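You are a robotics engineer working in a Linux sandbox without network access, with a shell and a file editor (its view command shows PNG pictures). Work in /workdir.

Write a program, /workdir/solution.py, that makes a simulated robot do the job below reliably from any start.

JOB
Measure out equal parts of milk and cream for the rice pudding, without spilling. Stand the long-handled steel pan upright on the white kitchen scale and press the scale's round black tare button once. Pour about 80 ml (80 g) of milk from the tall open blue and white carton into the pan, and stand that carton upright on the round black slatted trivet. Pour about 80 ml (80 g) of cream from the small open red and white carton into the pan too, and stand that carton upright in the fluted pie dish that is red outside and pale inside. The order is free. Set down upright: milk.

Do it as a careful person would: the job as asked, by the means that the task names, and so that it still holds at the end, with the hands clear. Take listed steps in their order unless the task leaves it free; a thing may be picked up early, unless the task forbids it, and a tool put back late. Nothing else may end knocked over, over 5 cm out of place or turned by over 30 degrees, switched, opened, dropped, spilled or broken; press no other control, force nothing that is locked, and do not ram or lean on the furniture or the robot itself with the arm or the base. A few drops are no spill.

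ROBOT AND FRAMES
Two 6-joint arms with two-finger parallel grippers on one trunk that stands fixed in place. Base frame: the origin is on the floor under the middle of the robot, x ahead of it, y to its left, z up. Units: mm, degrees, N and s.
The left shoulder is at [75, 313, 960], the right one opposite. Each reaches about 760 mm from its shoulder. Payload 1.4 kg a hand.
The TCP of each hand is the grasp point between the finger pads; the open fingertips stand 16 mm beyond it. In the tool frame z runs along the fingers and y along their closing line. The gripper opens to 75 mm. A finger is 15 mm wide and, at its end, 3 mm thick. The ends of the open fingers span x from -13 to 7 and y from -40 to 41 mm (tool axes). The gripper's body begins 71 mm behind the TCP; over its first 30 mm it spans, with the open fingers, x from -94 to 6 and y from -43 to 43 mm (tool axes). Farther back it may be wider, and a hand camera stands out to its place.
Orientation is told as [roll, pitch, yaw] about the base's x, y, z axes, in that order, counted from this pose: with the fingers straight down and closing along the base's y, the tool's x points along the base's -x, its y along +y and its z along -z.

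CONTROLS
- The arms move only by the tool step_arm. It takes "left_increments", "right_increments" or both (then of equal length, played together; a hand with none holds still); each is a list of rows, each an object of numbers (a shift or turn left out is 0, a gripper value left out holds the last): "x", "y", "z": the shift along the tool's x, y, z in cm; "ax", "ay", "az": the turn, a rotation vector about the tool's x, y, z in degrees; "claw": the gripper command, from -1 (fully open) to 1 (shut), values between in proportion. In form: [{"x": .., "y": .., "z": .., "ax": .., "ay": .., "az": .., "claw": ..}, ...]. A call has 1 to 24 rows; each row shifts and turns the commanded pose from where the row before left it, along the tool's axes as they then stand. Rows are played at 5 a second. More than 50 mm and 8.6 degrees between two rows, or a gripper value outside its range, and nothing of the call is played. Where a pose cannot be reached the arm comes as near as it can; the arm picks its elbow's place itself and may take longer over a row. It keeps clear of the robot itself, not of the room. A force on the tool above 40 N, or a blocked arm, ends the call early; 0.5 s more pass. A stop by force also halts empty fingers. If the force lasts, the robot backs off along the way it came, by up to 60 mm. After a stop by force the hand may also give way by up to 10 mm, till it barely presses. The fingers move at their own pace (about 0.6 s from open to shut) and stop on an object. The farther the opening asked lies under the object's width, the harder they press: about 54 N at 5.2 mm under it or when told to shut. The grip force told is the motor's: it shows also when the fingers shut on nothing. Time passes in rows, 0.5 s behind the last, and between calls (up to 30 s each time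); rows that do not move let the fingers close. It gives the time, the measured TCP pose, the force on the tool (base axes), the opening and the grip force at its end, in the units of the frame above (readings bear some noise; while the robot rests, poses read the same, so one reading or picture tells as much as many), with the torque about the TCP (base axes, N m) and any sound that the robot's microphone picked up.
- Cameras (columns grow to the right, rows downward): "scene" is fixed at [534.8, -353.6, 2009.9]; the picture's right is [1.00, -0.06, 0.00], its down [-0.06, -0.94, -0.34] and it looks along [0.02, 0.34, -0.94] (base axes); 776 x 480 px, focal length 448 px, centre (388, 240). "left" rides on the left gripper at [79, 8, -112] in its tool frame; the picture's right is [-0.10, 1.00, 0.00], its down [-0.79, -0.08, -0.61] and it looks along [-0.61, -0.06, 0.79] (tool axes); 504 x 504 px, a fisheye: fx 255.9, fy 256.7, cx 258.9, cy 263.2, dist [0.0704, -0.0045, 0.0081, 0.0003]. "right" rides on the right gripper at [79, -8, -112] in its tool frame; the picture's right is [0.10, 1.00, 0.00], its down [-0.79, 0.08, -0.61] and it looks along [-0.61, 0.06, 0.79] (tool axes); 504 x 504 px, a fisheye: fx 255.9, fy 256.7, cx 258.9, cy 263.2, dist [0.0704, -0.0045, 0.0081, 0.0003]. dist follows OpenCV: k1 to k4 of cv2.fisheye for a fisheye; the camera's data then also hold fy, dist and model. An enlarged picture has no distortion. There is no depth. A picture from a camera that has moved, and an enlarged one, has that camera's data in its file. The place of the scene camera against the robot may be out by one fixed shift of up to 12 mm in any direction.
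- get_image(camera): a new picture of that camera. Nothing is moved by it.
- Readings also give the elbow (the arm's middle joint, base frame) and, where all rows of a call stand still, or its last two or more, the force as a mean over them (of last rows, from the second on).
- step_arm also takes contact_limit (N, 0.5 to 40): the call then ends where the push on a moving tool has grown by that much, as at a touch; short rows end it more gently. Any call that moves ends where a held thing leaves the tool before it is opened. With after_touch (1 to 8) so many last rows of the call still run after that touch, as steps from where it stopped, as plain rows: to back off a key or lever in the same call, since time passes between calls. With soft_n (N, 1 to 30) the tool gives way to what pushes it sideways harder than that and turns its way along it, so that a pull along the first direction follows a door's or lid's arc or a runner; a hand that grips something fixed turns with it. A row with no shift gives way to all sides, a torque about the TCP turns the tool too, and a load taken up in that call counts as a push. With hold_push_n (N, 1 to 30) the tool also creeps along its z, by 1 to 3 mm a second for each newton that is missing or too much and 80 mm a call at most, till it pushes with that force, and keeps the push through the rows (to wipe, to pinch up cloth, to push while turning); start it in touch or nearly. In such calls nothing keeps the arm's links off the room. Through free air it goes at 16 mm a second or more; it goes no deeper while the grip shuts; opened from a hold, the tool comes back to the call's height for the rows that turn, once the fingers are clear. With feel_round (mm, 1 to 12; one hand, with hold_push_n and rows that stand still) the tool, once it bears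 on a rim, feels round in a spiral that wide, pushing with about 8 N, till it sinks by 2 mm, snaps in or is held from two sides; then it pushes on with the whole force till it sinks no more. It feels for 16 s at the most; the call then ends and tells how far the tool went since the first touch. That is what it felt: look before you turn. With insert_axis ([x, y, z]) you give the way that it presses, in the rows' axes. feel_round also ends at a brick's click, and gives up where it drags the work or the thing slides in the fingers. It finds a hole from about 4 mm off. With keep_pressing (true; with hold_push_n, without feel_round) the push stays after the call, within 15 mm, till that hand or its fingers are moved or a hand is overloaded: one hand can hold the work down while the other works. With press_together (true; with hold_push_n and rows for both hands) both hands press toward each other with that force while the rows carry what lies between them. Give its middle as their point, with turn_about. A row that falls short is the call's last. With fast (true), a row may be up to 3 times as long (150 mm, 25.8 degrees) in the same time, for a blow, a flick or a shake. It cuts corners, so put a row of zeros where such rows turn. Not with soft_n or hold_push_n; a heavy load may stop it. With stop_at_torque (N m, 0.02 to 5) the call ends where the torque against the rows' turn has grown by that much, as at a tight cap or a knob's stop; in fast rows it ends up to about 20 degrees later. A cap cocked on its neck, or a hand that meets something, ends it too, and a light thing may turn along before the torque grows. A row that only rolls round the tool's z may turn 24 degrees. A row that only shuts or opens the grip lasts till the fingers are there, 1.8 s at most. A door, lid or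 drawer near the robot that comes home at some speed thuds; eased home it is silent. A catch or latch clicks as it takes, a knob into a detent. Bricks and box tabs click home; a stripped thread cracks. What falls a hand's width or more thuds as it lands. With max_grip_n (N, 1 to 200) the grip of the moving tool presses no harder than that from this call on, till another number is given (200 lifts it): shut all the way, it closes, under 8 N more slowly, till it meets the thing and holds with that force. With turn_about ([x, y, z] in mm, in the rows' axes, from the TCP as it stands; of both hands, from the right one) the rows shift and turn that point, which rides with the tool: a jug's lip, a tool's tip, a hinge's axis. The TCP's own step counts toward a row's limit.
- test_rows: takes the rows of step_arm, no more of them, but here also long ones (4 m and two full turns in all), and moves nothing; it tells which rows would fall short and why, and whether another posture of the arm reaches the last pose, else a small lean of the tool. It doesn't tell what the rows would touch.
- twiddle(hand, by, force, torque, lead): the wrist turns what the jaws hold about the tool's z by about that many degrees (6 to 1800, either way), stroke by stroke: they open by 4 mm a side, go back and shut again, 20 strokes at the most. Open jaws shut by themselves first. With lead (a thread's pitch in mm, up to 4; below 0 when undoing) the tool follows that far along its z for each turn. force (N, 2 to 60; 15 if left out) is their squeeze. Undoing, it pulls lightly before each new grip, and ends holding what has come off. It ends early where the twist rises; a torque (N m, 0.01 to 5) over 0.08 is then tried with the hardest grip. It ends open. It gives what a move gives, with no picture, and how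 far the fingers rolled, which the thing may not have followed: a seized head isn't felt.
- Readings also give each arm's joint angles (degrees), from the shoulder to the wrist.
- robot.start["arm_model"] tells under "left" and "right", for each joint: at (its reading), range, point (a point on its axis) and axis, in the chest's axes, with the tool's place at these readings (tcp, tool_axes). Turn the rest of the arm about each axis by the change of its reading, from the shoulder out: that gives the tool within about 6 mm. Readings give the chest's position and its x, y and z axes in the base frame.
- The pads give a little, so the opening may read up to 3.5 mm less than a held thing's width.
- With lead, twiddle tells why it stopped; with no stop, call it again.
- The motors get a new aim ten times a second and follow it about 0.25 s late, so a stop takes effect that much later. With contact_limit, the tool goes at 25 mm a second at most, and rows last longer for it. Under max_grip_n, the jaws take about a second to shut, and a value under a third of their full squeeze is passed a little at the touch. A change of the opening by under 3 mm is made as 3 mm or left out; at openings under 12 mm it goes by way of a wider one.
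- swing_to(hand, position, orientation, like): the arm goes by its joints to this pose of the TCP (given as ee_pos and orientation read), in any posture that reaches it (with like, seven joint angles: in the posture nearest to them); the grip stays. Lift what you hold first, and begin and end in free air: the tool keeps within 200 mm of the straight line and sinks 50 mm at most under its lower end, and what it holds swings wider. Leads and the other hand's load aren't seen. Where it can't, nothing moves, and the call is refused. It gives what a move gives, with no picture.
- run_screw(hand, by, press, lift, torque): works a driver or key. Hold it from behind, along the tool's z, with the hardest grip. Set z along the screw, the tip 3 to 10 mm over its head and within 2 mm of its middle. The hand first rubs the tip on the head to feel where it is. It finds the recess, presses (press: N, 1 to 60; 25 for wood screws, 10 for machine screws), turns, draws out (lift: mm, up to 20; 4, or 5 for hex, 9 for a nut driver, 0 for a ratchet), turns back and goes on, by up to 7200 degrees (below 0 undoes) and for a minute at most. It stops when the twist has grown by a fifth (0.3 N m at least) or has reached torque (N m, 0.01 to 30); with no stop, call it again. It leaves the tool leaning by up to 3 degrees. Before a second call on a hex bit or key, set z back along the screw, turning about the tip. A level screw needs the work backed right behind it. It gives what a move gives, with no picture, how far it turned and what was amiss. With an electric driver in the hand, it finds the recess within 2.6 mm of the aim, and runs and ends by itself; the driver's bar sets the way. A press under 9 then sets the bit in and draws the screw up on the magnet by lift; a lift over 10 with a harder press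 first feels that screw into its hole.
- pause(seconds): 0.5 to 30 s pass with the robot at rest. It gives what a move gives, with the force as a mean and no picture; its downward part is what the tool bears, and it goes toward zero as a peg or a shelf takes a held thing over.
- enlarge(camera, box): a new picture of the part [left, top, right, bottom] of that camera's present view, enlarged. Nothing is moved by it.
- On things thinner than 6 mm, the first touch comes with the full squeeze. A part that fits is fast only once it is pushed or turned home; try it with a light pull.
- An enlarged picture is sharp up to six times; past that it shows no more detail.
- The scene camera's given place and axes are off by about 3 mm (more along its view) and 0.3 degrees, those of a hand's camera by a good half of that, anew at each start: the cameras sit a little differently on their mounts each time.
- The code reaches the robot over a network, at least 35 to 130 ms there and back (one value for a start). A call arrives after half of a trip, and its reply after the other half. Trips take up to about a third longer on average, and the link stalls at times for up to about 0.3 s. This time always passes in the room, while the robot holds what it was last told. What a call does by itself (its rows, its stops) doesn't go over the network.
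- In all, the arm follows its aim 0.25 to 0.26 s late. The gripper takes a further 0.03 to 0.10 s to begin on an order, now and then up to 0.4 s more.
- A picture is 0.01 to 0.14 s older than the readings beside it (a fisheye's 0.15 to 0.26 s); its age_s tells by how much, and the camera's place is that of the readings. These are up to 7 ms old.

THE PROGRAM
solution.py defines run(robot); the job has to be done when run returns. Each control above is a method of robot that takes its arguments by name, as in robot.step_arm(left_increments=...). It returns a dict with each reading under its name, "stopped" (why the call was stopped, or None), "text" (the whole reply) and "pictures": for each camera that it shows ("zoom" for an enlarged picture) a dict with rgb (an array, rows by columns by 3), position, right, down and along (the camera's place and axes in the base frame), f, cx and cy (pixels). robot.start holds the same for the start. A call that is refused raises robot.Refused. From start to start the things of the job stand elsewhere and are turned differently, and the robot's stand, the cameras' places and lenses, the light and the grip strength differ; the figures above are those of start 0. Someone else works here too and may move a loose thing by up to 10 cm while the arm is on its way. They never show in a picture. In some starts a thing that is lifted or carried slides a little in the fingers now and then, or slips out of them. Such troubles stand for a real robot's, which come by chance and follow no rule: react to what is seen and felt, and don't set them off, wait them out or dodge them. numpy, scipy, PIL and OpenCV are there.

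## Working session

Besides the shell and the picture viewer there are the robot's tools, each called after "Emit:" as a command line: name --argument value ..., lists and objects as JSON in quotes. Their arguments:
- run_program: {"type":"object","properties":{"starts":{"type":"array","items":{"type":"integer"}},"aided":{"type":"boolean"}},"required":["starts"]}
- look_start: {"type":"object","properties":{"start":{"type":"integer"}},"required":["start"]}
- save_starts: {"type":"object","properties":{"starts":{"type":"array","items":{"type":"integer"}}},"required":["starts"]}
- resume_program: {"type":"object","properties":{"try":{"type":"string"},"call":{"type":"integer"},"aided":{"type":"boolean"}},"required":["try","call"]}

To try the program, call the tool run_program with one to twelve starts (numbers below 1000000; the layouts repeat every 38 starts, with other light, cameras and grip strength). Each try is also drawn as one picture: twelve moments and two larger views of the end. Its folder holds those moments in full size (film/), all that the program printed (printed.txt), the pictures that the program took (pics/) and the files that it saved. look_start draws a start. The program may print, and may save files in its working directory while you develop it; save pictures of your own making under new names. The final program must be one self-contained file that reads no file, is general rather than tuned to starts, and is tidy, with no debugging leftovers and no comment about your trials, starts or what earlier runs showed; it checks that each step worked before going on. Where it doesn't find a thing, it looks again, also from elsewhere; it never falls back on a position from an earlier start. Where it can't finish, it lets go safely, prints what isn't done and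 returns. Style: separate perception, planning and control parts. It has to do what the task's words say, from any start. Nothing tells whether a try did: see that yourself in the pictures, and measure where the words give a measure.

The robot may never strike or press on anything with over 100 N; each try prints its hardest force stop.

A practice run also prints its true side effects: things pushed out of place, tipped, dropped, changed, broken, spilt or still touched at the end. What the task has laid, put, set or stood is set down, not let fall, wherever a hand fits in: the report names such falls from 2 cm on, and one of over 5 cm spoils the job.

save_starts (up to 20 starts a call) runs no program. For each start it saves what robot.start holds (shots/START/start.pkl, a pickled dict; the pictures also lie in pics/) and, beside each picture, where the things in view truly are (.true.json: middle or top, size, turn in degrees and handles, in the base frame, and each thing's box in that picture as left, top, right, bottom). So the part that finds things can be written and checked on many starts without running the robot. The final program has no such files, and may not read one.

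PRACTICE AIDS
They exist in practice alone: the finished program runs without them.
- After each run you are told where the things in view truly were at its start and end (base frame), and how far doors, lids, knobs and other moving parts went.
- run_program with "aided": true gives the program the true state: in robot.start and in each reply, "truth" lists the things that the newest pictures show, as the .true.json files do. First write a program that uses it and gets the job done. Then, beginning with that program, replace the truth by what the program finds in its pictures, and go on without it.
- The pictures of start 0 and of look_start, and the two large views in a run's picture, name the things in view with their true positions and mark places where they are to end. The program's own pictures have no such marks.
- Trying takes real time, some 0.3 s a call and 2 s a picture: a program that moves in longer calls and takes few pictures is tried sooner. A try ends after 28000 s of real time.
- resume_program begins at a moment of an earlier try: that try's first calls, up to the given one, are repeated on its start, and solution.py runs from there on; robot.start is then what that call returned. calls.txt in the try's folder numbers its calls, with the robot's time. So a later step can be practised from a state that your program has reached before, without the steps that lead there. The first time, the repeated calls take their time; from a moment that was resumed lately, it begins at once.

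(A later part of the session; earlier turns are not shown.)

View /workdir/v/a.png

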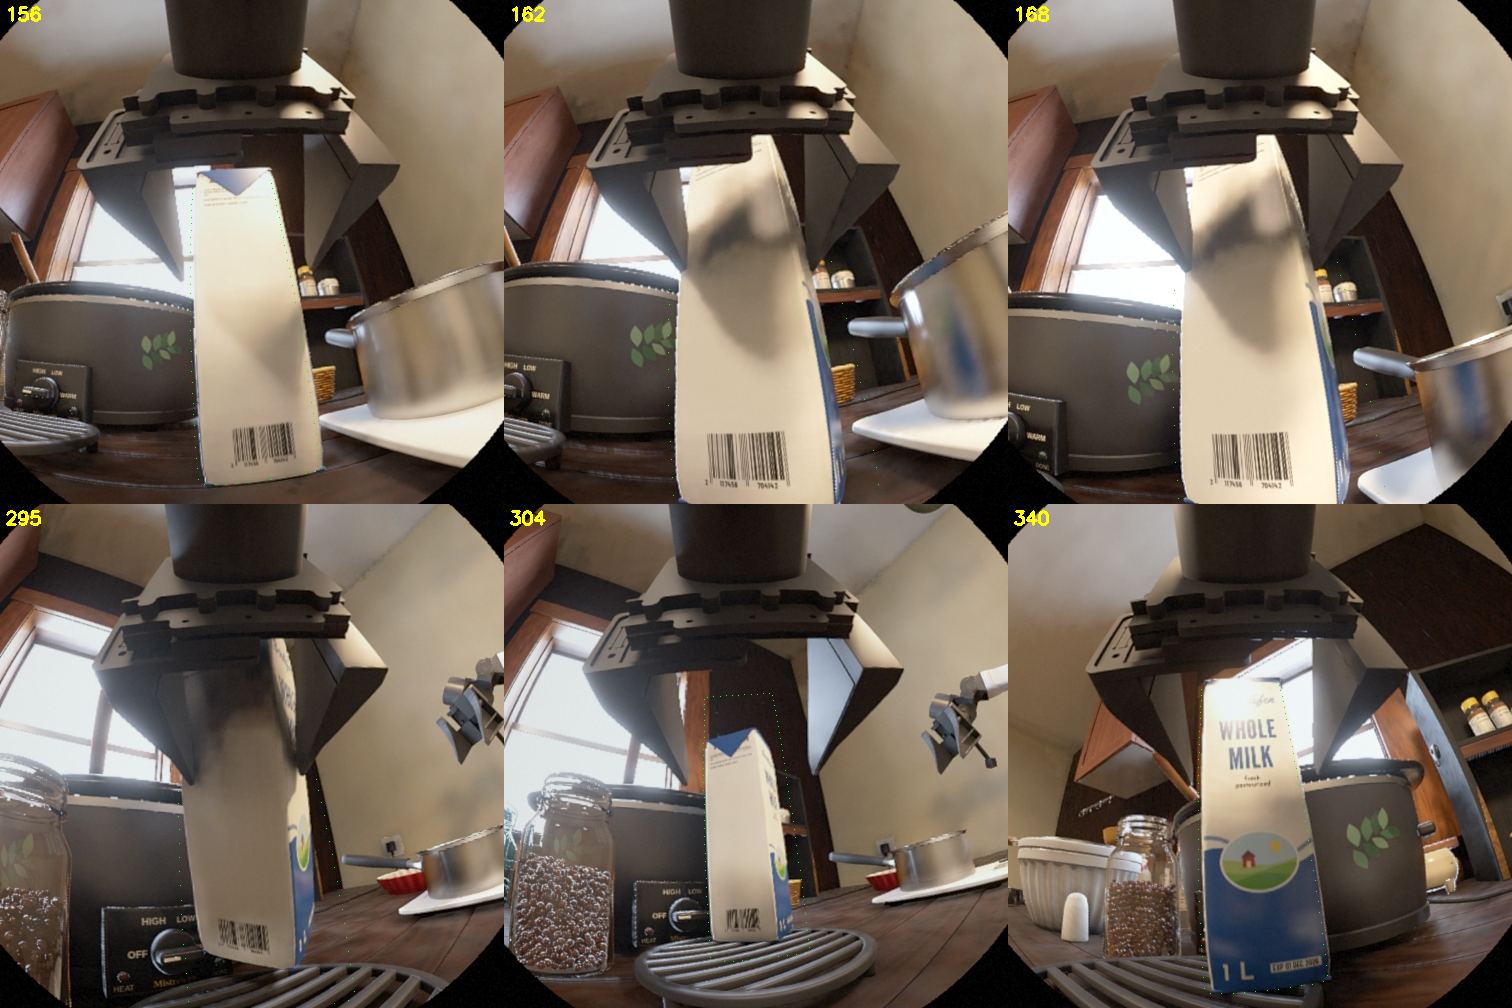

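```bash
cd /workdir && ls && wc -l src/* && cat src/g_job.py
```

```text
__pycache__
bed.py
build.sh
cam1.py
cam2.py
cam3.py
cam4.py
cam5.py
cam6.py
cam7.py
cam8.py
chain.py
cmdoff.py
crop.py
crop2.py
dev
devsol.py
dry.py
e1.py
e10.py
e2.py
e3.py
e4.py
e5.py
e6.py
e7.py
e8.py
e9.py
ed.py
err1.py
est.py
f1.py
f10.py
f2.py
f3.py
f4.py
f5.py
f6.py
f7.py
f8.py
f9.py
feas.py
fr.py
g1.py
g2.py
g3.py
g4.py
g5.py
g6.py
k0.py
lg.sh
lk.py
meas.py
mon.sh
mont.py
moves.py
o0.txt
o1.txt
ocr0.py
ocr1.py
ocr2.py
off.py
osc.py
p1.py
p2.py
pics
plan0.py
plan1.py
plan2.py
runs
sfm0.py
sfm1.py
sfm2.py
shape.py
shots
sim.py
sol.py
solution.py
src
src_015
src_019
src_023
src_024
src_028
start0
summ.py
t1.py
t10.py
t11.py
t12.py
t13.py
t2.py
t3.py
t4.py
t5.py
t6.py
t7.py
t7b.py
t8.py
t9.py
v
  203 src/a_geometry.py
  155 src/b_models.py
  539 src/c_perception.py
   57 src/d_display.py
  406 src/e_planning.py
  237 src/f_control.py
  431 src/g_job.py
 2028 total


# ---------------------------------------------------------------------------
# The job
# ---------------------------------------------------------------------------

PORTION, SHORTFALL, DRY_TILT = 80.0, 4.0, 48.0
STANDS = {"pan": "scale", "milk": "trivet", "cream": "dish"}
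SUPPORTS = {"scale": (PLATFORM, 36.0), "trivet": (TRIVET_TOP * UP, 42.0), "dish": (DISH_FLOOR * UP, 66.0)}
SURVEY = np.array([(0, -18, 76, 80, 0, 0), (28, -18, 76, 80, -10, -25), (30, 5, 50, 79, -25, 15), (0, 10, 36, 78, 0, 0),
                   (-30, 0, 58, 79, 25, -15), (-28, -30, 82, 78, 10, 25), (0, -27, 100, 48, 0, 0)], float)
MAX_SETBACKS, MAX_STEPS, AWKWARD = 20, 60, 35.0


def survey_joints(side, number):
    sign = -1.0 if side == "left" else 1.0
    return SURVEY[number] * (sign, 1, 1, 1, -sign, sign) + (10, 0, 0, 0, 90, 0)


class Job:
    """Does whichever step is due, and gets over setbacks by looking and planning anew."""

    def __init__(self, robot):
        self.world = World()
        self.body = Body(robot, self.world)
        self.counter, self.random = np.empty((0, 2)), np.random.default_rng(0)
        self.views, self.seen, self.checked, self.faint, self.blind_spots = [], set(), set(), set(), []
        self.tared, self.finished, self.zero, self.poured = False, False, {}, {}

    # Knowing where things are

    def room(self, side, parked=False):
        joints = {side: survey_joints(side, 0) for side in SIDES} if parked else self.body.joints()
        return Room(self.world, side, self.counter, joints, self.body.gaps())

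    def stands(self, name):
        """Whether a thing rests on its stand."""
        if name in self.world.holder or not {name, STANDS[name]} <= set(self.world.anchor):
            return False
        middle, radius = SUPPORTS[STANDS[name]]
        offset = (inverse(self.world.pose(STANDS[name])) @ self.world.pose(name))[:3, 3] - middle
        return length(offset[:2]) < radius and abs(offset[2]) < 6.0

    def note_ground(self):
        self.counter = np.vstack([self.counter, footprints(self.world)])
        self.counter = self.counter[ConvexHull(self.counter).vertices]

    def survey(self):
        """Look over the counter from several sides, to learn the arms' errors and find the things."""
        body, views = self.body, []
        raised = {side: shift(z=max(0.0, 1015.0 - arm.reading[2, 3])) @ arm.reading for side, arm in body.arms.items()}
        body.swing({side: arm_joints(side, raised[side]).clip(JOINT_MIN, JOINT_MAX) for side in SIDES})
        for side in SIDES:
            body.home(side, survey_joints(side, 0))
        for number in (*range(1, len(SURVEY)), 0):
            body.swing({side: survey_joints(side, number) for side in SIDES})
            views += body.views()
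        calibrate(self.world, views)
        if not [name for name in MODELS if detect(self.world, name, views, POOR_FIT)]:
            raise Trouble("none of the things is found")
        self.note_ground()

    def place(self, name):
        """Where the foot of a thing is."""
        return self.world.placed(name, self.views[0])[:3, 3]

    def look(self, closely=None):
        """Follow the things in new pictures, and break off the step if two looks agree that one has been moved."""
        world, body, before, earlier, suspects = self.world, self.body, self.world.copy(), self.views, []
        for _ in range(2):
            if suspects:
                world.adopt(before)
                body.wait(2.0)
            self.views = body.views()
            close_ups = [body.close_up(side, self.place(closely) + 30.0 * UP, 150.0) for side in SIDES if closely]
            self.seen, gone = observe(world, earlier, self.views + [view for view in close_ups if view])
            suspects = [name for name in suspects if name not in self.seen]
            suspects = displaced(before, world) + [name for name in gone if name not in self.faint] + suspects
            if not suspects:
                return
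        self.note_ground()
        raise Lost(suspects[0])

    def need(self, name):
        """Make sure that a thing is where it is thought to be."""
        if name not in self.seen | self.checked:
            self.body.wait(1.5)
            self.look(closely=name)
            if name not in self.seen:
                raise Lost(name)

    def find(self, name):
        """Look at a thing from several places with a free hand, and if need be all over the counter."""
        world, views = self.world, []
        self.look()
        places = [self.place(name)] if name in world.anchor else []
        for place in places + [np.array([560.0, y, COUNTER]) for y in (280.0, -280.0, 0.0)]:
            room = min((self.room(side) for side in SIDES if not self.body.load(side)),
                       key=lambda room: abs(room.facing(place)))
            lookouts = Lookouts(room, place + 30.0 * UP, (30.0, 42.0, 55.0), (25.0, 12.0))
            for tool in lookouts.rank(room.neighbour, room.neighbour)[1][:3]:
                self.body.set_gap(room.side, OPENING)
                self.travel(room.side, tool)
                views = views[-6:] + self.views
                if len(views) > 2 and name not in world.holder and detect(world, name, views):
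                    self.seen.add(name)
                    break
            if name in self.seen:
                self.checked.add(name)
                if places and length(self.place(name) - places[0]) < 10.0:
                    self.faint.add(name)
                return self.note_ground()
        raise Trouble(f"the {name} is not found standing upright")

    def weigh(self, sides=SIDES):
        """What the scale shows to the first hand that can read it, or None."""
        for side in sides:
            view = self.body.close_up(side, carry(self.world.pose("scale"), DISPLAY[None])[0], 42.0)
            grams = view and read_display(self.world, view)
            if grams is not None:
                return grams
        return None

    def watch(self, side, lookouts):
        """Take a hand to a lookout from which it reads the scale, and give the reading."""
        fresh = [tool for tool in lookouts if all(length(tool[:3, 3] - spot) > 40.0 for spot in self.blind_spots)]
        self.body.set_gap(side, OPENING)
        for tool in fresh or lookouts:
            self.travel(side, tool)
            grams = self.weigh([side])
            if grams is not None:
                return grams
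            self.blind_spots.append(tool[:3, 3])
        raise Setback("the scale's display cannot be read")

    # Moving

    def travel(self, side, goal):
        """Take a hand through free room to a pose, looking at each stop."""
        body, load = self.body, self.body.load(side)
        states = route(self.room(side), body.tool(side), goal, body.arms[side].gap, load, self.random)
        for start, end in zip(states, states[1:]):
            pieces = int(span(start, end) / 300.0) + 1
            for state in between(start, end, np.arange(1, pieces + 1) / pieces):
                body.go(side, hand_pose(*state), CARRY_SPEED if load else FREE_SPEED)
                self.look()
                if load and differ(load[1], self.world.pose(load[0]), 14.0, 12.0):
                    drop = (body.tool(side) @ (load[1] - self.world.pose(load[0])))[2, 3]
                    body.go(side, shift(z=max(drop, 0.0)) @ body.tool(side))
                    raise Setback(f"the {load[0]} has slid in the fingers")

    def park(self, side):
        if abs(self.body.arms[side].aim - survey_joints(side, 0)).max() > 3.0:
            self.travel(side, self.world.tool(side, survey_joints(side, 0)))
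        self.body.set_gap(side, OPENING)

    # Steps

    def take(self, name):
        """Grip a thing and lift it."""
        world, body, stand, pour = self.world, self.body, STANDS[name], self.to_pour(name)
        room = self.room("left" if world.pose(name)[1, 3] > 0 else "right", parked=True)
        cost, side, grip = plan_grip(room, name, stand, pour)
        if not cost < AWKWARD:
            cost, side, grip = plan_grip(room, name, None, False)
        if side is None:
            raise Trouble(f"the {name} is out of reach")
        self.park(other(side))
        way = plan_way_out(self.room(side), name, world.pose(name), inverse(grip), STANDOFF)[1]
        body.set_gap(side, opening(name))
        self.travel(side, drawn_back(world.pose(name) @ grip, way, STANDOFF))
        self.need(name)
        for _ in range(2):
            body.go(side, drawn_back(world.pose(name) @ grip, way, 0.0))
            body.trim(side)
            self.look()
        self.need(name)
        body.go(side, drawn_back(world.pose(name) @ grip, way, 0.0))
        body.go(side, world.pose(name) @ grip)
        body.set_gap(side, 0.0)
        if not body.holds(side, name):
            body.set_gap(side, opening(name))
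            body.go(side, drawn_back(body.tool(side), way, STANDOFF))
            raise Lost(name)
        off = to_vector(inverse(world.tool(side, body.arms[side].joints)) @ world.pose(name) @ grip)
        self.lift(side, name, to_pose(off * (1, 0, 1, 0, 1, 0)) @ inverse(grip))

    def lift(self, side, name, held):
        """Lift a gripped thing, and put it back if it slips in the fingers."""
        world, body, arm = self.world, self.body, self.body.arms[side]
        pose, start, gap = world.pose(name), body.tool(side), arm.gap
        world.put(name, held, side)
        self.views = body.views()
        arm.point = carry(held, MASS_CENTRES[name])[0]
        body.bear(side, WEIGHTS[name] - 0.0098 * self.poured.get(name, 0.0))
        body.go(side, shift(z=LIFT) @ start)
        body.trim(side, 3, weighing=True)
        self.look()
        slide = to_vector(inverse(held) @ world.pose(name))
        borne = arm.force > 0.5 * WEIGHTS[name] if name == "pan" else name in self.seen
        if not (borne and abs(arm.gap - gap) < 2.0 and length(slide[:3]) < 18.0):
            body.go(side, shift(z=min(max(-slide[2], 0.0), LIFT)) @ start, 0.5 * NEAR_SPEED)
            body.bear(side, 0.0)
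            self.release(name, pose)
            raise Lost(name)

    def release(self, name, pose):
        """Let go of a held thing that rests at a pose, and draw the hand back."""
        world, body, side, held = self.world, self.body, self.world.holder[name], self.world.pose(name)
        arm = body.arms[side]
        arm.force = 0.0
        body.play(side, [arm.joints] * 2)
        world.put(name, pose)
        body.set_gap(side, opening(name))
        way = plan_way_out(self.room(side), name, body.tool(side) @ held, held, 20.0)[1]
        body.go(side, drawn_back(body.tool(side), way, 20.0))

    def leave(self, name, stand, place):
        """Set a held thing down and let go; place gives its pose by the latest pictures."""
        world, body, side = self.world, self.body, self.world.holder[name]

        def tool(height):
            return shift(z=height) @ place() @ inverse(world.pose(name))

        self.travel(side, tool(HOVER[stand]))
        if stand in MODELS:
            self.need(stand)
        body.go(side, tool(20.0))
        body.trim(side, weighing=True)
        self.look()
        body.go(side, tool(16.0))
        body.go(side, tool(-4.0), 0.5 * NEAR_SPEED)
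        body.bear(side, -0.3, 5)
        pose = world.tool(side, body.arms[side].joints) @ world.pose(name)
        gap = pose[2, 3] - place()[2, 3]
        if abs(gap) > 12.0:
            world.put(name, world.pose(name) @ shift(z=-gap), side)
            body.bear(side, WEIGHTS[name])
            body.go(side, tool(HOVER[stand]))
            raise Setback(f"the {name} does not come to rest on the {stand} where it should")
        self.release(name, upright(pose, place()[2, 3]))
        self.look()
        self.park(side)
        self.need(name)

    def tare(self):
        """Press the tare button, and see that the display goes to zero."""
        world, body = self.world, self.body
        plans = {side: plan_press(self.room(side, parked=True)) for side in SIDES}
        side = min(SIDES, key=lambda side: plans[side][0] + (side == "left"))
        cost, press = plans[side]
        if np.isinf(cost):
            raise Trouble("the tare button is out of reach")

        def tool(height):
            return over_button(world.pose("scale"), press, height)

        self.park(other(side))
        body.set_gap(side, 0.0)
        self.travel(side, tool(80.0))
        if self.weigh([side, other(side)]) != 0:
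            self.need("scale")
            for height in (35.0, 14.0):
                body.go(side, tool(height))
                body.trim(side)
                self.look()
            self.need("scale")
            body.arms[side].point = FINGERTIP
            body.go(side, tool(8.0))
            body.go(side, tool(-3.0), 0.5 * NEAR_SPEED)
            body.bear(side, -3.5, 4)
            body.bear(side, 0.0, 3)
            body.go(side, tool(14.0))
            body.go(side, tool(80.0))
            body.wait(3.0)
            self.look()
        for _ in range(3):
            grams = self.weigh([side, other(side)])
            if grams is None:
                room = self.room(side)
                grams = self.watch(side, room.display_lookouts.rank(room.neighbour, room.neighbour)[1])
            if abs(grams) <= 1:
                self.tared = True
                return
            body.wait(2.0)
        raise Setback("the scale has not gone to zero")

    def pour(self, name, way, limit, lookouts):
        """Pour a portion from a held carton while the other hand watches the display."""
        world, body, side = self.world, self.body, self.world.holder[name]
        grams = self.watch(other(side), lookouts)
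        zero, tilt = self.zero.setdefault(name, grams), 0.0

        def tool(tilts):
            return pouring(name, world.pose("pan"), way, tilts) @ inverse(world.pose(name))

        def tip(goal, speed=None):
            nonlocal tilt
            parts = eased(min(int(np.pi / 2 * abs(goal - tilt) / speed / ROW_TIME) + 2, ROWS_PER_CALL)) if speed else [1.0]
            tilts, tilt = between(tilt, goal, parts), goal
            body.follow(side, tool(tilts))

        def read(last):
            for _ in range(2):
                grams = self.weigh([other(side)])
                if grams is not None and -14.0 <= grams - zero - last <= 45.0:
                    body.arms[side].force -= 0.0098 * (grams - zero - last)
                    return grams - zero
            self.blind_spots.append(body.tool(other(side))[:3, 3])
            raise Setback("the scale's display cannot be read")

        self.travel(side, tool(np.array(0.0)))
        self.need("pan")
        try:
            tip(DRY_TILT, 22.0)
            body.trim(side, weighing=True)
            self.look()
            body.go(side, tool(np.array(DRY_TILT)))
            grams = read(grams - zero)
            while grams < PORTION - SHORTFALL and tilt < limit:
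                doser, waited = Doser(MODELS[name], PORTION, grams, body.time), 0
                while not doser.enough() and waited < 8:
                    tip(min(tilt + doser.step(tilt), limit))
                    doser.note(read(doser.grams), body.time)
                    waited += tilt >= limit and doser.rate < 0.5
                if waited < 8:
                    tip(tilt - min(doser.degrees(tilt, 6.0), 7.0), 6.0)
                body.wait(1.0)
                grams = read(doser.grams)
            self.poured[name] = grams
        finally:
            for goal, speed in ((max(tilt - 25.0, DRY_TILT), 10.0), (DRY_TILT, 20.0), (0.0, 22.0)):
                with contextlib.suppress(Setback):
                    if name in world.holder:
                        tip(min(tilt, goal), speed)
        body.trim(side, weighing=True)
        self.look()

    def to_pour(self, name):
        return name in CARTONS and name not in self.poured

    def use(self, name):
        """Do what is due with a held thing, or else set it aside to take it better."""
        world, stand, held = self.world, STANDS[name], self.world.pose(name)
        room = self.room(world.holder[name])
        if self.to_pour(name) and self.stands("pan"):
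            cost, *plan = plan_pour(room, name, held)
            if cost < AWKWARD and inverse(held)[2, 3] < MODELS[name].height - 10.0:
                return self.pour(name, *plan)
        else:
            if stand not in world.anchor:
                raise Lost(stand)
            cost, pose = plan_stand(self.room(room.side, parked=True), name, held, stand)
            if cost < AWKWARD:
                if plan_stand(room, name, held, stand)[0] > cost + 1.0 or stand == "scale":
                    self.park(other(room.side))
                return self.leave(name, stand, lambda: world.pose(stand) @ pose)
        self.park(other(room.side))
        cost, spot = plan_spot(self.room(room.side, parked=True), name, held, stand, self.to_pour(name))
        if np.isinf(cost):
            raise Trouble(f"there is no way to go on with the {name}")
        return self.leave(name, "counter", lambda: spot)

    def step(self):
        """Do the step that is due."""
        if not len(self.counter):
            return self.survey()
        for name in self.world.holder:
            return self.use(name)
        for name, stand in STANDS.items():
            for thing in {name, stand} - set(self.world.anchor):
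                raise Lost(thing)
            if self.to_pour(name) or not self.stands(name):
                return self.take(name)
            if not self.tared:
                return self.tare()
        for side in SIDES:
            self.park(side)
        self.look()
        self.finished = all(map(self.stands, STANDS))

    def work(self):
        setbacks, lost = 0, None
        for _ in range(MAX_STEPS):
            try:
                if lost:
                    self.find(lost)
                else:
                    self.step()
                    self.checked.clear()
                lost = None
            except Setback as setback:
                lost, setbacks = setback.args[0] if isinstance(setback, Lost) else lost, setbacks + 1
                if setbacks > MAX_SETBACKS:
                    raise
            if self.finished:
                return
        raise Trouble("it takes too many steps")

    def let_go(self):
        """Stand whatever is held where it is safe, and draw the hands back."""
        for name, side in list(self.world.holder.items()):
            for _ in range(3):
                with contextlib.suppress(Trouble):
                    if name in self.world.holder:
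                        spot = plan_spot(self.room(side), name, self.world.pose(name))[1]
                        if spot is not None:
                            self.leave(name, "counter", lambda: spot)
        for side in SIDES:
            with contextlib.suppress(Trouble):
                if len(self.counter) and not self.body.load(side):
                    self.park(side)

    def undone(self):
        """What is not done, in words."""
        missing = [f"the {name} is not on the {STANDS[name]}" for name in STANDS if not self.stands(name)]
        missing += [] if self.tared else ["the scale is not tared"]
        return missing + [f"{self.poured.get(name, 0):.0f} g of {name} are measured out, not {PORTION:.0f} g"
                          for name in CARTONS if abs(self.poured.get(name, 0) - PORTION) > 10.0]


def run(robot):
    job = Job(robot)
    try:
        job.work()
    except (Trouble, robot.Refused) as trouble:
        print(f"Stopped: {'cannot see the ' if isinstance(trouble, Lost) else ''}{trouble}.")
        job.let_go()
    missing = job.undone()
    print("Not done: " + "; ".join(missing) + "." if missing else
          "Done: {milk:.0f} g of milk and {cream:.0f} g of cream are in the pan.".format(**job.poured))
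```

```bash
cd /workdir && cat src/f_control.py && cat src/b_models.py
```

```text
# ---------------------------------------------------------------------------
# Control
# ---------------------------------------------------------------------------

FRICTION = np.array([0.2, 0.7, 0.55, 0.35, 0.25, 0.3])
FINGERS_DOWN = turn("y", 180.0)
ROW_TIME, ROWS_PER_CALL = 0.2, 24
FREE_SPEED, CARRY_SPEED, NEAR_SPEED = 190.0, 130.0, 55.0


def eased(count):
    return (1.0 - np.cos(np.pi * np.arange(1, count + 1) / count)) / 2


class Arm:
    """Turns joint aims into rows, making up for the joints' friction and give.

    force is the weight that the tool is to bear, acting at point in its frame.
    """

    def __init__(self, side, reply):
        self.side, self.claw, self.force, self.point = side, -1.0, 0.0, np.zeros(3)
        self.read(reply)
        self.restart(self.joints)

    def read(self, reply):
        roll, pitch, yaw = reply[self.side + "_orientation"]
        attitude = turn("z", yaw) @ turn("y", pitch) @ turn("x", roll) @ FINGERS_DOWN
        self.reading = shift(*reply[self.side + "_ee_pos"]) @ attitude
        self.joints = np.delete(reply[self.side + "_joint angles"], 2)
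        self.gap = reply[self.side + "_finger_gap"]

    def restart(self, aim):
        """Go on from joint angles at which the arm is at rest."""
        self.aim, self.bias, self.sense = aim, np.zeros(6), np.zeros(6)
        self.command = arm_frames(self.side, aim - self.force * give(self.side, aim, self.point))[-1]

    def rows(self, aim):
        """The rows that lead to the next aim."""
        self.sense = np.where(abs(aim - self.aim) > 0.03, np.sign(aim - self.aim), self.sense)
        self.aim, rows = aim, []
        lead = self.bias + self.sense * FRICTION - self.force * give(self.side, aim, self.point)
        goal = arm_frames(self.side, aim + lead)[-1]
        step = to_vector(inverse(self.command) @ goal)
        for left in range(int(max(length(step[:3]) / 47.0, length(step[3:]) / 8.3)) + 1, 0, -1):
            step = to_vector(inverse(self.command) @ goal) / left
            self.command = self.command @ to_pose(step)
            values = (*step[:3] / 10.0, *step[3:], self.claw)
            rows.append(dict(zip(("x", "y", "z", "ax", "ay", "az", "claw"), map(float, values))))
        return rows

    def correct(self, weighing):
        """Take up what the joints are off their aim; tells whether there was anything to take up."""
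        error = self.aim - self.joints
        off = abs(error) > 0.16
        self.sense = np.where(off, np.sign(error), self.sense)
        if weighing:
            sag = give(self.side, self.aim, self.point)
            extra = np.clip(-0.8 * (sag / FRICTION) @ (error / FRICTION) / np.sum((sag / FRICTION) ** 2), -1.5, 1.5)
            self.force, error = self.force + extra, error + extra * sag
        self.bias = np.clip(self.bias + 0.85 * off * error, -4.0, 4.0)
        return off.any()


class Body:
    """Moves the arms to true poses, takes the pictures and notices when a load is lost."""

    def __init__(self, robot, world):
        self.robot, self.world, self.time = robot, world, robot.start["time"]
        self.arms = {side: Arm(side, robot.start) for side in SIDES}
        self.lenses = {side: self._view(side, robot.start, side) for side in SIDES}

    def joints(self):
        return {side: arm.joints for side, arm in self.arms.items()}

    def gaps(self):
        return {side: arm.gap for side, arm in self.arms.items()}

    def tool(self, side):
        """The true pose that a tool is aimed at."""
        return self.world.tool(side, self.arms[side].aim)

    def load(self, side):
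        return next(((name, self.world.pose(name)) for name, holder in self.world.holder.items() if holder == side), None)

    def holds(self, side, name):
        return abs(self.arms[side].gap - MODELS[name].width) < 4.5

    def _read(self, reply):
        self.time = reply["time"]
        for arm in self.arms.values():
            arm.read(reply)

    def _send(self, rows):
        count = max(map(len, rows.values()))
        for first in range(0, count, ROWS_PER_CALL):
            reply = self.robot.step_arm(**{side + "_increments": (part + [{}] * count)[first:count][:ROWS_PER_CALL]
                                           for side, part in rows.items()})
            self._read(reply)
            stopped = reply["stopped"] or ("out of reach" in reply["text"] and "it is out of reach")
            self._check_loads()
            if stopped:
                for side in rows:
                    self._settle(side)
                raise Setback(f"a move was stopped: {stopped}")

    def _settle(self, side):
        """Hold an arm where it has got to."""
        with contextlib.suppress(self.robot.Refused):
            self.home(side, self.arms[side].joints)

    def _check_loads(self):
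        for name, side in list(self.world.holder.items()):
            if not self.holds(side, name):
                pose = self.world.tool(side, self.arms[side].joints) @ self.world.pose(name)
                self.world.put(name, upright(pose, COUNTER))
                self.arms[side].force = 0.0
                self._settle(side)
                raise Lost(name)

    def play(self, side, aims):
        self._send({side: [row for aim in aims for row in self.arms[side].rows(aim)]})

    def home(self, side, joints):
        """Move an arm to joint angles by an absolute command, from which the rows then count exactly."""
        self.arms[side].restart(joints)
        tool = self.arms[side].command
        attitude = Rotation.from_matrix((tool @ FINGERS_DOWN)[:3, :3]).as_euler("xyz", degrees=True)
        self._read(self.robot.swing_to(hand=side, position=tool[:3, 3].tolist(), orientation=attitude.tolist(),
                                       like=np.insert(joints, 2, 0.0).tolist()))

    def swing(self, goals):
        """Move both arms by their joints."""
        count = int(max(abs(goals[side] - self.arms[side].aim).max() for side in SIDES) / 3.4) + 3
        self._send({side: [row for aim in between(arm.aim, goals[side], eased(count)) for row in arm.rows(aim)]
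                    for side, arm in self.arms.items()})

    def follow(self, side, tools):
        """Take a tool through true poses, one for each row."""
        aims = self.world.joints(side, tools)
        reached = ((aims > JOINT_MIN - 4.0) & (aims < JOINT_MAX + 3.0)).all(1)
        if not reached[-1]:
            raise Setback(f"a pose is out of the {side} arm's reach")
        self.play(side, aims[reached])

    def go(self, side, tool, speed=NEAR_SPEED):
        """Move a tool straight to a true pose, gently from rest to rest."""
        start, goal = hand_state(self.tool(side)), hand_state(tool)
        joint_way = np.nan_to_num(abs(self.world.joints(side, tool) - self.arms[side].aim)).max()
        count = int(np.pi / 2 * max(span(start, goal) / speed / ROW_TIME, joint_way / 5.5)) + 2
        pieces = -(-count // ROWS_PER_CALL)
        for piece in range(pieces):
            self.follow(side, hand_pose(*between(start, goal, (piece + eased(count // pieces)) / pieces).T))

    def trim(self, side, rounds=2, weighing=False):
        """Bring the joints onto their aim."""
        arm = self.arms[side]
        for _ in range(rounds):
            if arm.correct(weighing):
                self.play(side, [arm.aim] * 2)

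    def bear(self, side, force, rows=4):
        """Change the weight that a tool bears bit by bit; below zero it presses down."""
        arm, steps = self.arms[side], []
        for arm.force in np.linspace(arm.force, force, rows + 1)[1:]:
            steps += arm.rows(arm.aim)
        self._send({side: steps})

    def set_gap(self, side, gap):
        arm = self.arms[side]
        claw = 1.0 - 2.0 * gap / OPENING
        if claw != arm.claw:
            arm.claw = claw
            self.play(side, [arm.aim] * 5)

    def wait(self, seconds):
        self._read(self.robot.pause(seconds=seconds))
        self._check_loads()

    def _view(self, side, reply, picture):
        return View(side, reply["pictures"][picture], self.joints(), self.gaps())

    def views(self):
        """A picture from each hand, taken once the arms are still."""
        for _ in range(5):
            before = self.joints()
            self.wait(0.5)
            if all(abs(joints - before[side]).max() < 0.25 for side, joints in self.joints().items()):
                break
        self.lenses = {side: self._view(side, self.robot.get_image(camera=side), side) for side in SIDES}
        return list(self.lenses.values())

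    def close_up(self, side, point, radius):
        """An enlarged picture of a ball around a point, or None if it lies outside the camera's view."""
        lens = self.lenses[side]
        inside = carry(inverse(self.world.tool(side, self.arms[side].joints) @ lens.mount), point[None])
        if inside[0, 2] < 0.6 * length(inside[0]):
            return None
        half = np.clip(1.2 * radius * lens.focus[0] / length(inside[0]), 42.0, 110.0)
        box = (lens.pixels(inside)[0] + [[-half], [half]]).clip(0, len(lens.rgb)).ravel()
        return self._view(side, self.robot.enlarge(camera=side, box=[int(edge) for edge in box]), "zoom")


class Doser:
    """Tells from the weight poured so far how to tilt a carton next."""

    UNSETTLED = 0.14  # grams that only show once the liquid has come to rest, for each mm of the carton's width

    def __init__(self, model, portion, grams, time):
        self.model, self.goal, self.grams, self.time = model, portion - self.UNSETTLED * model.width, grams, time
        self.first, self.rate, self.flowing = grams, 0.0, False

    def note(self, grams, time):
        self.rate += 0.7 * (max(grams - self.grams, 0.0) / (time - self.time) - self.rate)
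        self.grams, self.time = grams, time
        self.flowing |= abs(grams - self.first) >= 2.0

    def enough(self):
        return self.flowing and self.grams + 0.9 * self.rate >= self.goal

    def surface(self, tilt):
        """The length of the liquid's surface when it is level with the lip."""
        depth = self.model.width if tilt < 90.0 else self.model.width / 2 - self.model.lip[0]
        return min(self.model.height, depth / max(abs(np.cos(np.radians(tilt))), 1e-3))

    def degrees(self, tilt, head):
        """The change of tilt that raises the liquid at the lip by so many mm."""
        return np.degrees(2.0 * head / self.surface(tilt))

    def step(self, tilt):
        if not self.flowing:
            return min(self.degrees(tilt, 2.5 if self.goal - self.grams > 35.0 else 0.8), 3.5)
        wanted = np.clip((self.goal - self.grams) / 3.5, 2.0, 6.0)
        sinking = 1000.0 * wanted / (self.model.width * self.surface(tilt))
        return np.clip(self.degrees(tilt, 0.8 * sinking + 0.2 * (wanted - self.rate)), -3.0, 2.0)

# ---------------------------------------------------------------------------
# Models of the things: each has its origin in the middle of its foot
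# ---------------------------------------------------------------------------

EDGE_STEP = 6.0


def line(start, end, face=UP, next_face=-UP):
    """Edge points as rows of place, tangent and the normals of the two faces."""
    start, end = np.array(start, float), np.array(end, float)
    count = max(2, int(length(end - start) / EDGE_STEP))
    places = start + np.outer((np.arange(count) + 0.5) / count, end - start)
    rest = np.r_[(end - start) / length(end - start), face, next_face]
    return np.c_[places, np.tile(rest, (count, 1))]


def arc(centre, radius, start=0.0, end=360.0, wall=0):
    """A level arc; with wall = 1 or -1 the top or the foot of an outer wall."""
    count = max(3, int(np.radians(end - start) * max(radius, 15.0) / EDGE_STEP))
    angle = np.radians(start + (end - start) * (np.arange(count) + 0.5) / count)
    out = np.c_[np.cos(angle), np.sin(angle), 0 * angle]
    up = np.tile(UP, (count, 1))
    return np.c_[centre + radius * out, np.cross(up, out), up * (wall or 1), out if wall else -up]


def rectangle(centre, depth, width, corner=0.0, wall=0):
    """A level rectangle, with wall as for an arc."""
    parts, half = [], np.array([depth, width, 0.0]) / 2
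    for quarter in range(4):
        out, along = turn("z", 90.0 * quarter)[:3, :2].T
        middle, run = centre + out * half, along * (abs(along) @ half - corner)
        parts.append(line(middle - run, middle + run, UP * (wall or 1), out if wall else -UP))
        if corner:
            parts.append(arc(middle + run - out * corner, corner, 90.0 * quarter, 90.0 * quarter + 90.0, wall))
    return np.vstack(parts)


def rod(start, end, across, depth, sides):
    """The long edges of a round rod, of which two make its outline from any side."""
    start, end = np.array(start, float), np.array(end, float)
    first = np.array([0.0, 1.0, 0.0])
    second = np.cross(end - start, first) / length(end - start)
    angle = np.arange(2 * sides + 1)[:, None] * np.pi / sides
    places = across * np.cos(angle) * first + depth * np.sin(angle) * second
    normals = depth * np.cos(angle) * first + across * np.sin(angle) * second
    return np.vstack([line(start + places[k], end + places[k], normals[k - 1], normals[k + 1])
                      for k in range(1, 2 * sides, 2)])


def lathe(profile):
    """The level edges of a turned body whose profile is given as radii and heights, from its foot up."""
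    profile, parts = np.array(profile, float), []
    runs = np.diff(profile, axis=0)
    for (radius, z), faces in zip(profile[1:], zip(runs, runs[1:])):
        part = arc(z * UP, radius, wall=1)
        parts.append(np.hstack([part[:, :6], *[rise * part[:, 9:] - run * UP for run, rise in faces]]))
    return np.vstack(parts)


def ring(radius, z, count):
    angle = np.linspace(0.0, 2 * np.pi, count, endpoint=False)
    return np.c_[radius * np.cos(angle), radius * np.sin(angle), np.full(count, z)]


def walls(middle, half, rounding):
    """Points on the upright walls of a box with rounded upright edges."""
    half = np.array(half)
    points = np.transpose(table(*[np.linspace(-size, size, int(size / 20.0) + 2) for size in half]))
    points = points[(abs(points[:, :2]) == half[:2]).any(1)]
    core = points[:, :2].clip(rounding - half[:2], half[:2] - rounding)
    out = points[:, :2] - core
    return np.c_[core + out * rounding / (length(out)[:, None] + 1e-9), points[:, 2]] + middle


class Model:
    """What a thing looks like and the room it takes up.

    edges: its outline; solids: boxes with rounded upright edges as (middle, half
    size, rounding); symmetry: the turn after which its outline is the same, 0 for
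    a round thing; crispness: the share of its outline that pictures usually show;
    rims: the part of it that is the same however the thing is turned; patches:
    (colour, points, share of them that show it); mark: (colour, points) that tell
    how it is turned; face: a patch on its surface that bears out a faint outline.
    """

    width = 7.4

    def __init__(self, edges, solids, symmetry, crispness, rims=None, patches=(), mark=None, face=None):
        self.edges, self.solids, self.symmetry, self.crispness = np.vstack(edges), solids, symmetry, crispness
        self.rims, self.patches, self.mark, self.face = rims, patches, mark, face
        self.skin = np.vstack([walls(*solid) for solid in solids])

    def distance(self, pose, points):
        """Distance from points to the thing at a pose, below zero inside it."""
        inside, nearest = carry(inverse(pose), points.reshape(-1, 3)), np.inf
        for middle, half, rounding in self.solids:
            x, y, z = (abs(inside - middle) - half + (rounding, rounding, 0.0)).T
            flat = np.hypot(x.clip(0), y.clip(0)) + np.maximum(x, y).clip(max=0) - rounding
            nearest = np.minimum(nearest, np.hypot(flat.clip(0), z.clip(0)) + np.maximum(flat, z).clip(max=0))
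        return nearest.reshape(points.shape[:-1])


class Carton(Model):
    """An open carton with a short spout in the middle of its flat top."""

    def __init__(self, width, height, colour):
        self.width, self.height = width, height
        self.lip = np.array([10.0, 0.0, height + 13.0])
        edges = [rectangle(0 * UP, width, width, wall=-1), rectangle(height * UP, width, width, wall=1)]
        for quarter in range(4):
            a, b = turn("z", 90.0 * quarter)[:3, :2].T
            edges.append(line((a + b) * width / 2, (a + b) * width / 2 + height * UP, a, b))
        core = np.vstack([ring(0.3 * width, z, 4) for z in np.linspace(0.1, 0.9, 5) * height])
        solids = [(UP * height / 2, (width / 2 + 1, width / 2 + 1, height / 2), 0.0),
                  (UP * (height + 6.5), (12.0, 12.0, 6.5), 12.0)]
        super().__init__(edges, solids, 90.0, 0.76, patches=[(colour + " or pale", core, 1.0), (colour, core, 0.15)])


PAN_RIM, PAN_HEIGHT = 70.0, 72.0
SCALE_TOP, PLATFORM = 18.0, np.array([18.0, 0.0, 18.0])
DISPLAY, BUTTON = np.array([-86.0, 0.0, 18.0]), np.array([-86.0, -55.0, 21.0])
TRIVET_TOP, DISH_FLOOR = 18.0, 7.0
SLATS = np.vstack([ring(radius, TRIVET_TOP, int(radius / 4)) for radius in (25.0, 52.0, 76.0)])
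HANDLE = between(np.array([125.0, 0.0, 66.0]), np.array([200.0, 0.0, 84.0]), np.linspace(0.0, 1.0, 10))
CARTONS = ("milk", "cream")
WEIGHTS = {"pan": 3.8, "milk": 2.0, "cream": 1.8}
MASS_CENTRES = {"pan": np.array([[18.0, 0.0, 38.0]]), "milk": 80.0 * UP[None], "cream": 50.0 * UP[None]}

MODELS = {
    "dish": Model(
        [arc(42.5 * UP, 128.0)], [(22.5 * UP, (130.0, 130.0, 22.5), 130.0)], 0.0, 0.88,
        rims=arc(42.5 * UP, 128.0),
        patches=[("pale", np.vstack([ring(105.0, 43.0, 12), ring(50.0, 43.0, 6)]), 1.0),
                 ("red", ring(110.0, 15.0, 16), 0.1)]),
    "milk": Carton(66.8, 220.5, "blue"),
    "cream": Carton(53.3, 120.5, "red"),
    "scale": Model(
        [rectangle(16.5 * UP, 218.0, 170.0, 17.0, wall=1), rectangle(12.0 * UP, 220.0, 170.0, 17.0, wall=-1),
         rectangle(DISPLAY, 22.0, 60.0), arc(BUTTON - 2.5 * UP, 8.5)],
        [(9.0 * UP, (110.0, 85.0, 9.0), 17.0)], 180.0, 0.9, mark=("spot", ring(4.0, 0.0, 6) + BUTTON),
        patches=[("pale", np.vstack([ring(75.0, SCALE_TOP, 12), ring(35.0, SCALE_TOP, 6)]), 1.0)]),
    "pan": Model(
        [arc(PAN_HEIGHT * UP, PAN_RIM, -60.0, 240.0), rod((105.0, 0.0, 59.0), (205.0, 0.0, 82.0), 14.0, 11.0, 8),
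         rod((78.0, 0.0, 54.0), (103.0, 0.0, 58.5), 11.5, 8.5, 8), rod(5.0 * UP, 60.0 * UP, 65.7, 65.7, 24),
         lathe([(0.0, 0.0), (61.0, 0.0), (64.3, 1.5), (65.7, 5.0), (65.7, 60.0)])],
        [(38.0 * UP, (71.0, 71.0, 38.0), 71.0), ((105.0, 0.0, 60.0), (40.0, 14.0, 18.0), 5.0),
         ((180.0, 0.0, 79.0), (40.0, 17.0, 20.0), 10.0)], 360.0, 0.66,
        rims=arc(PAN_HEIGHT * UP, PAN_RIM), mark=("pale", ring(5.0, 57.0, 6) + (88.0, 0.0, 0.0)),
        face=("neutral", HANDLE, 0.8)),
    "trivet": Model(
        [arc(17.0 * UP, 89.5, wall=1), arc(10.0 * UP, 89.5, wall=-1)],
        [(9.0 * UP, (90.0, 90.0, 9.0), 90.0)], 0.0, 0.7,
        rims=arc(17.0 * UP, 89.5), patches=[("grey", SLATS, 0.9), ("striped", SLATS, 0.6)], face=("grey", SLATS, 0.9)),
}
```

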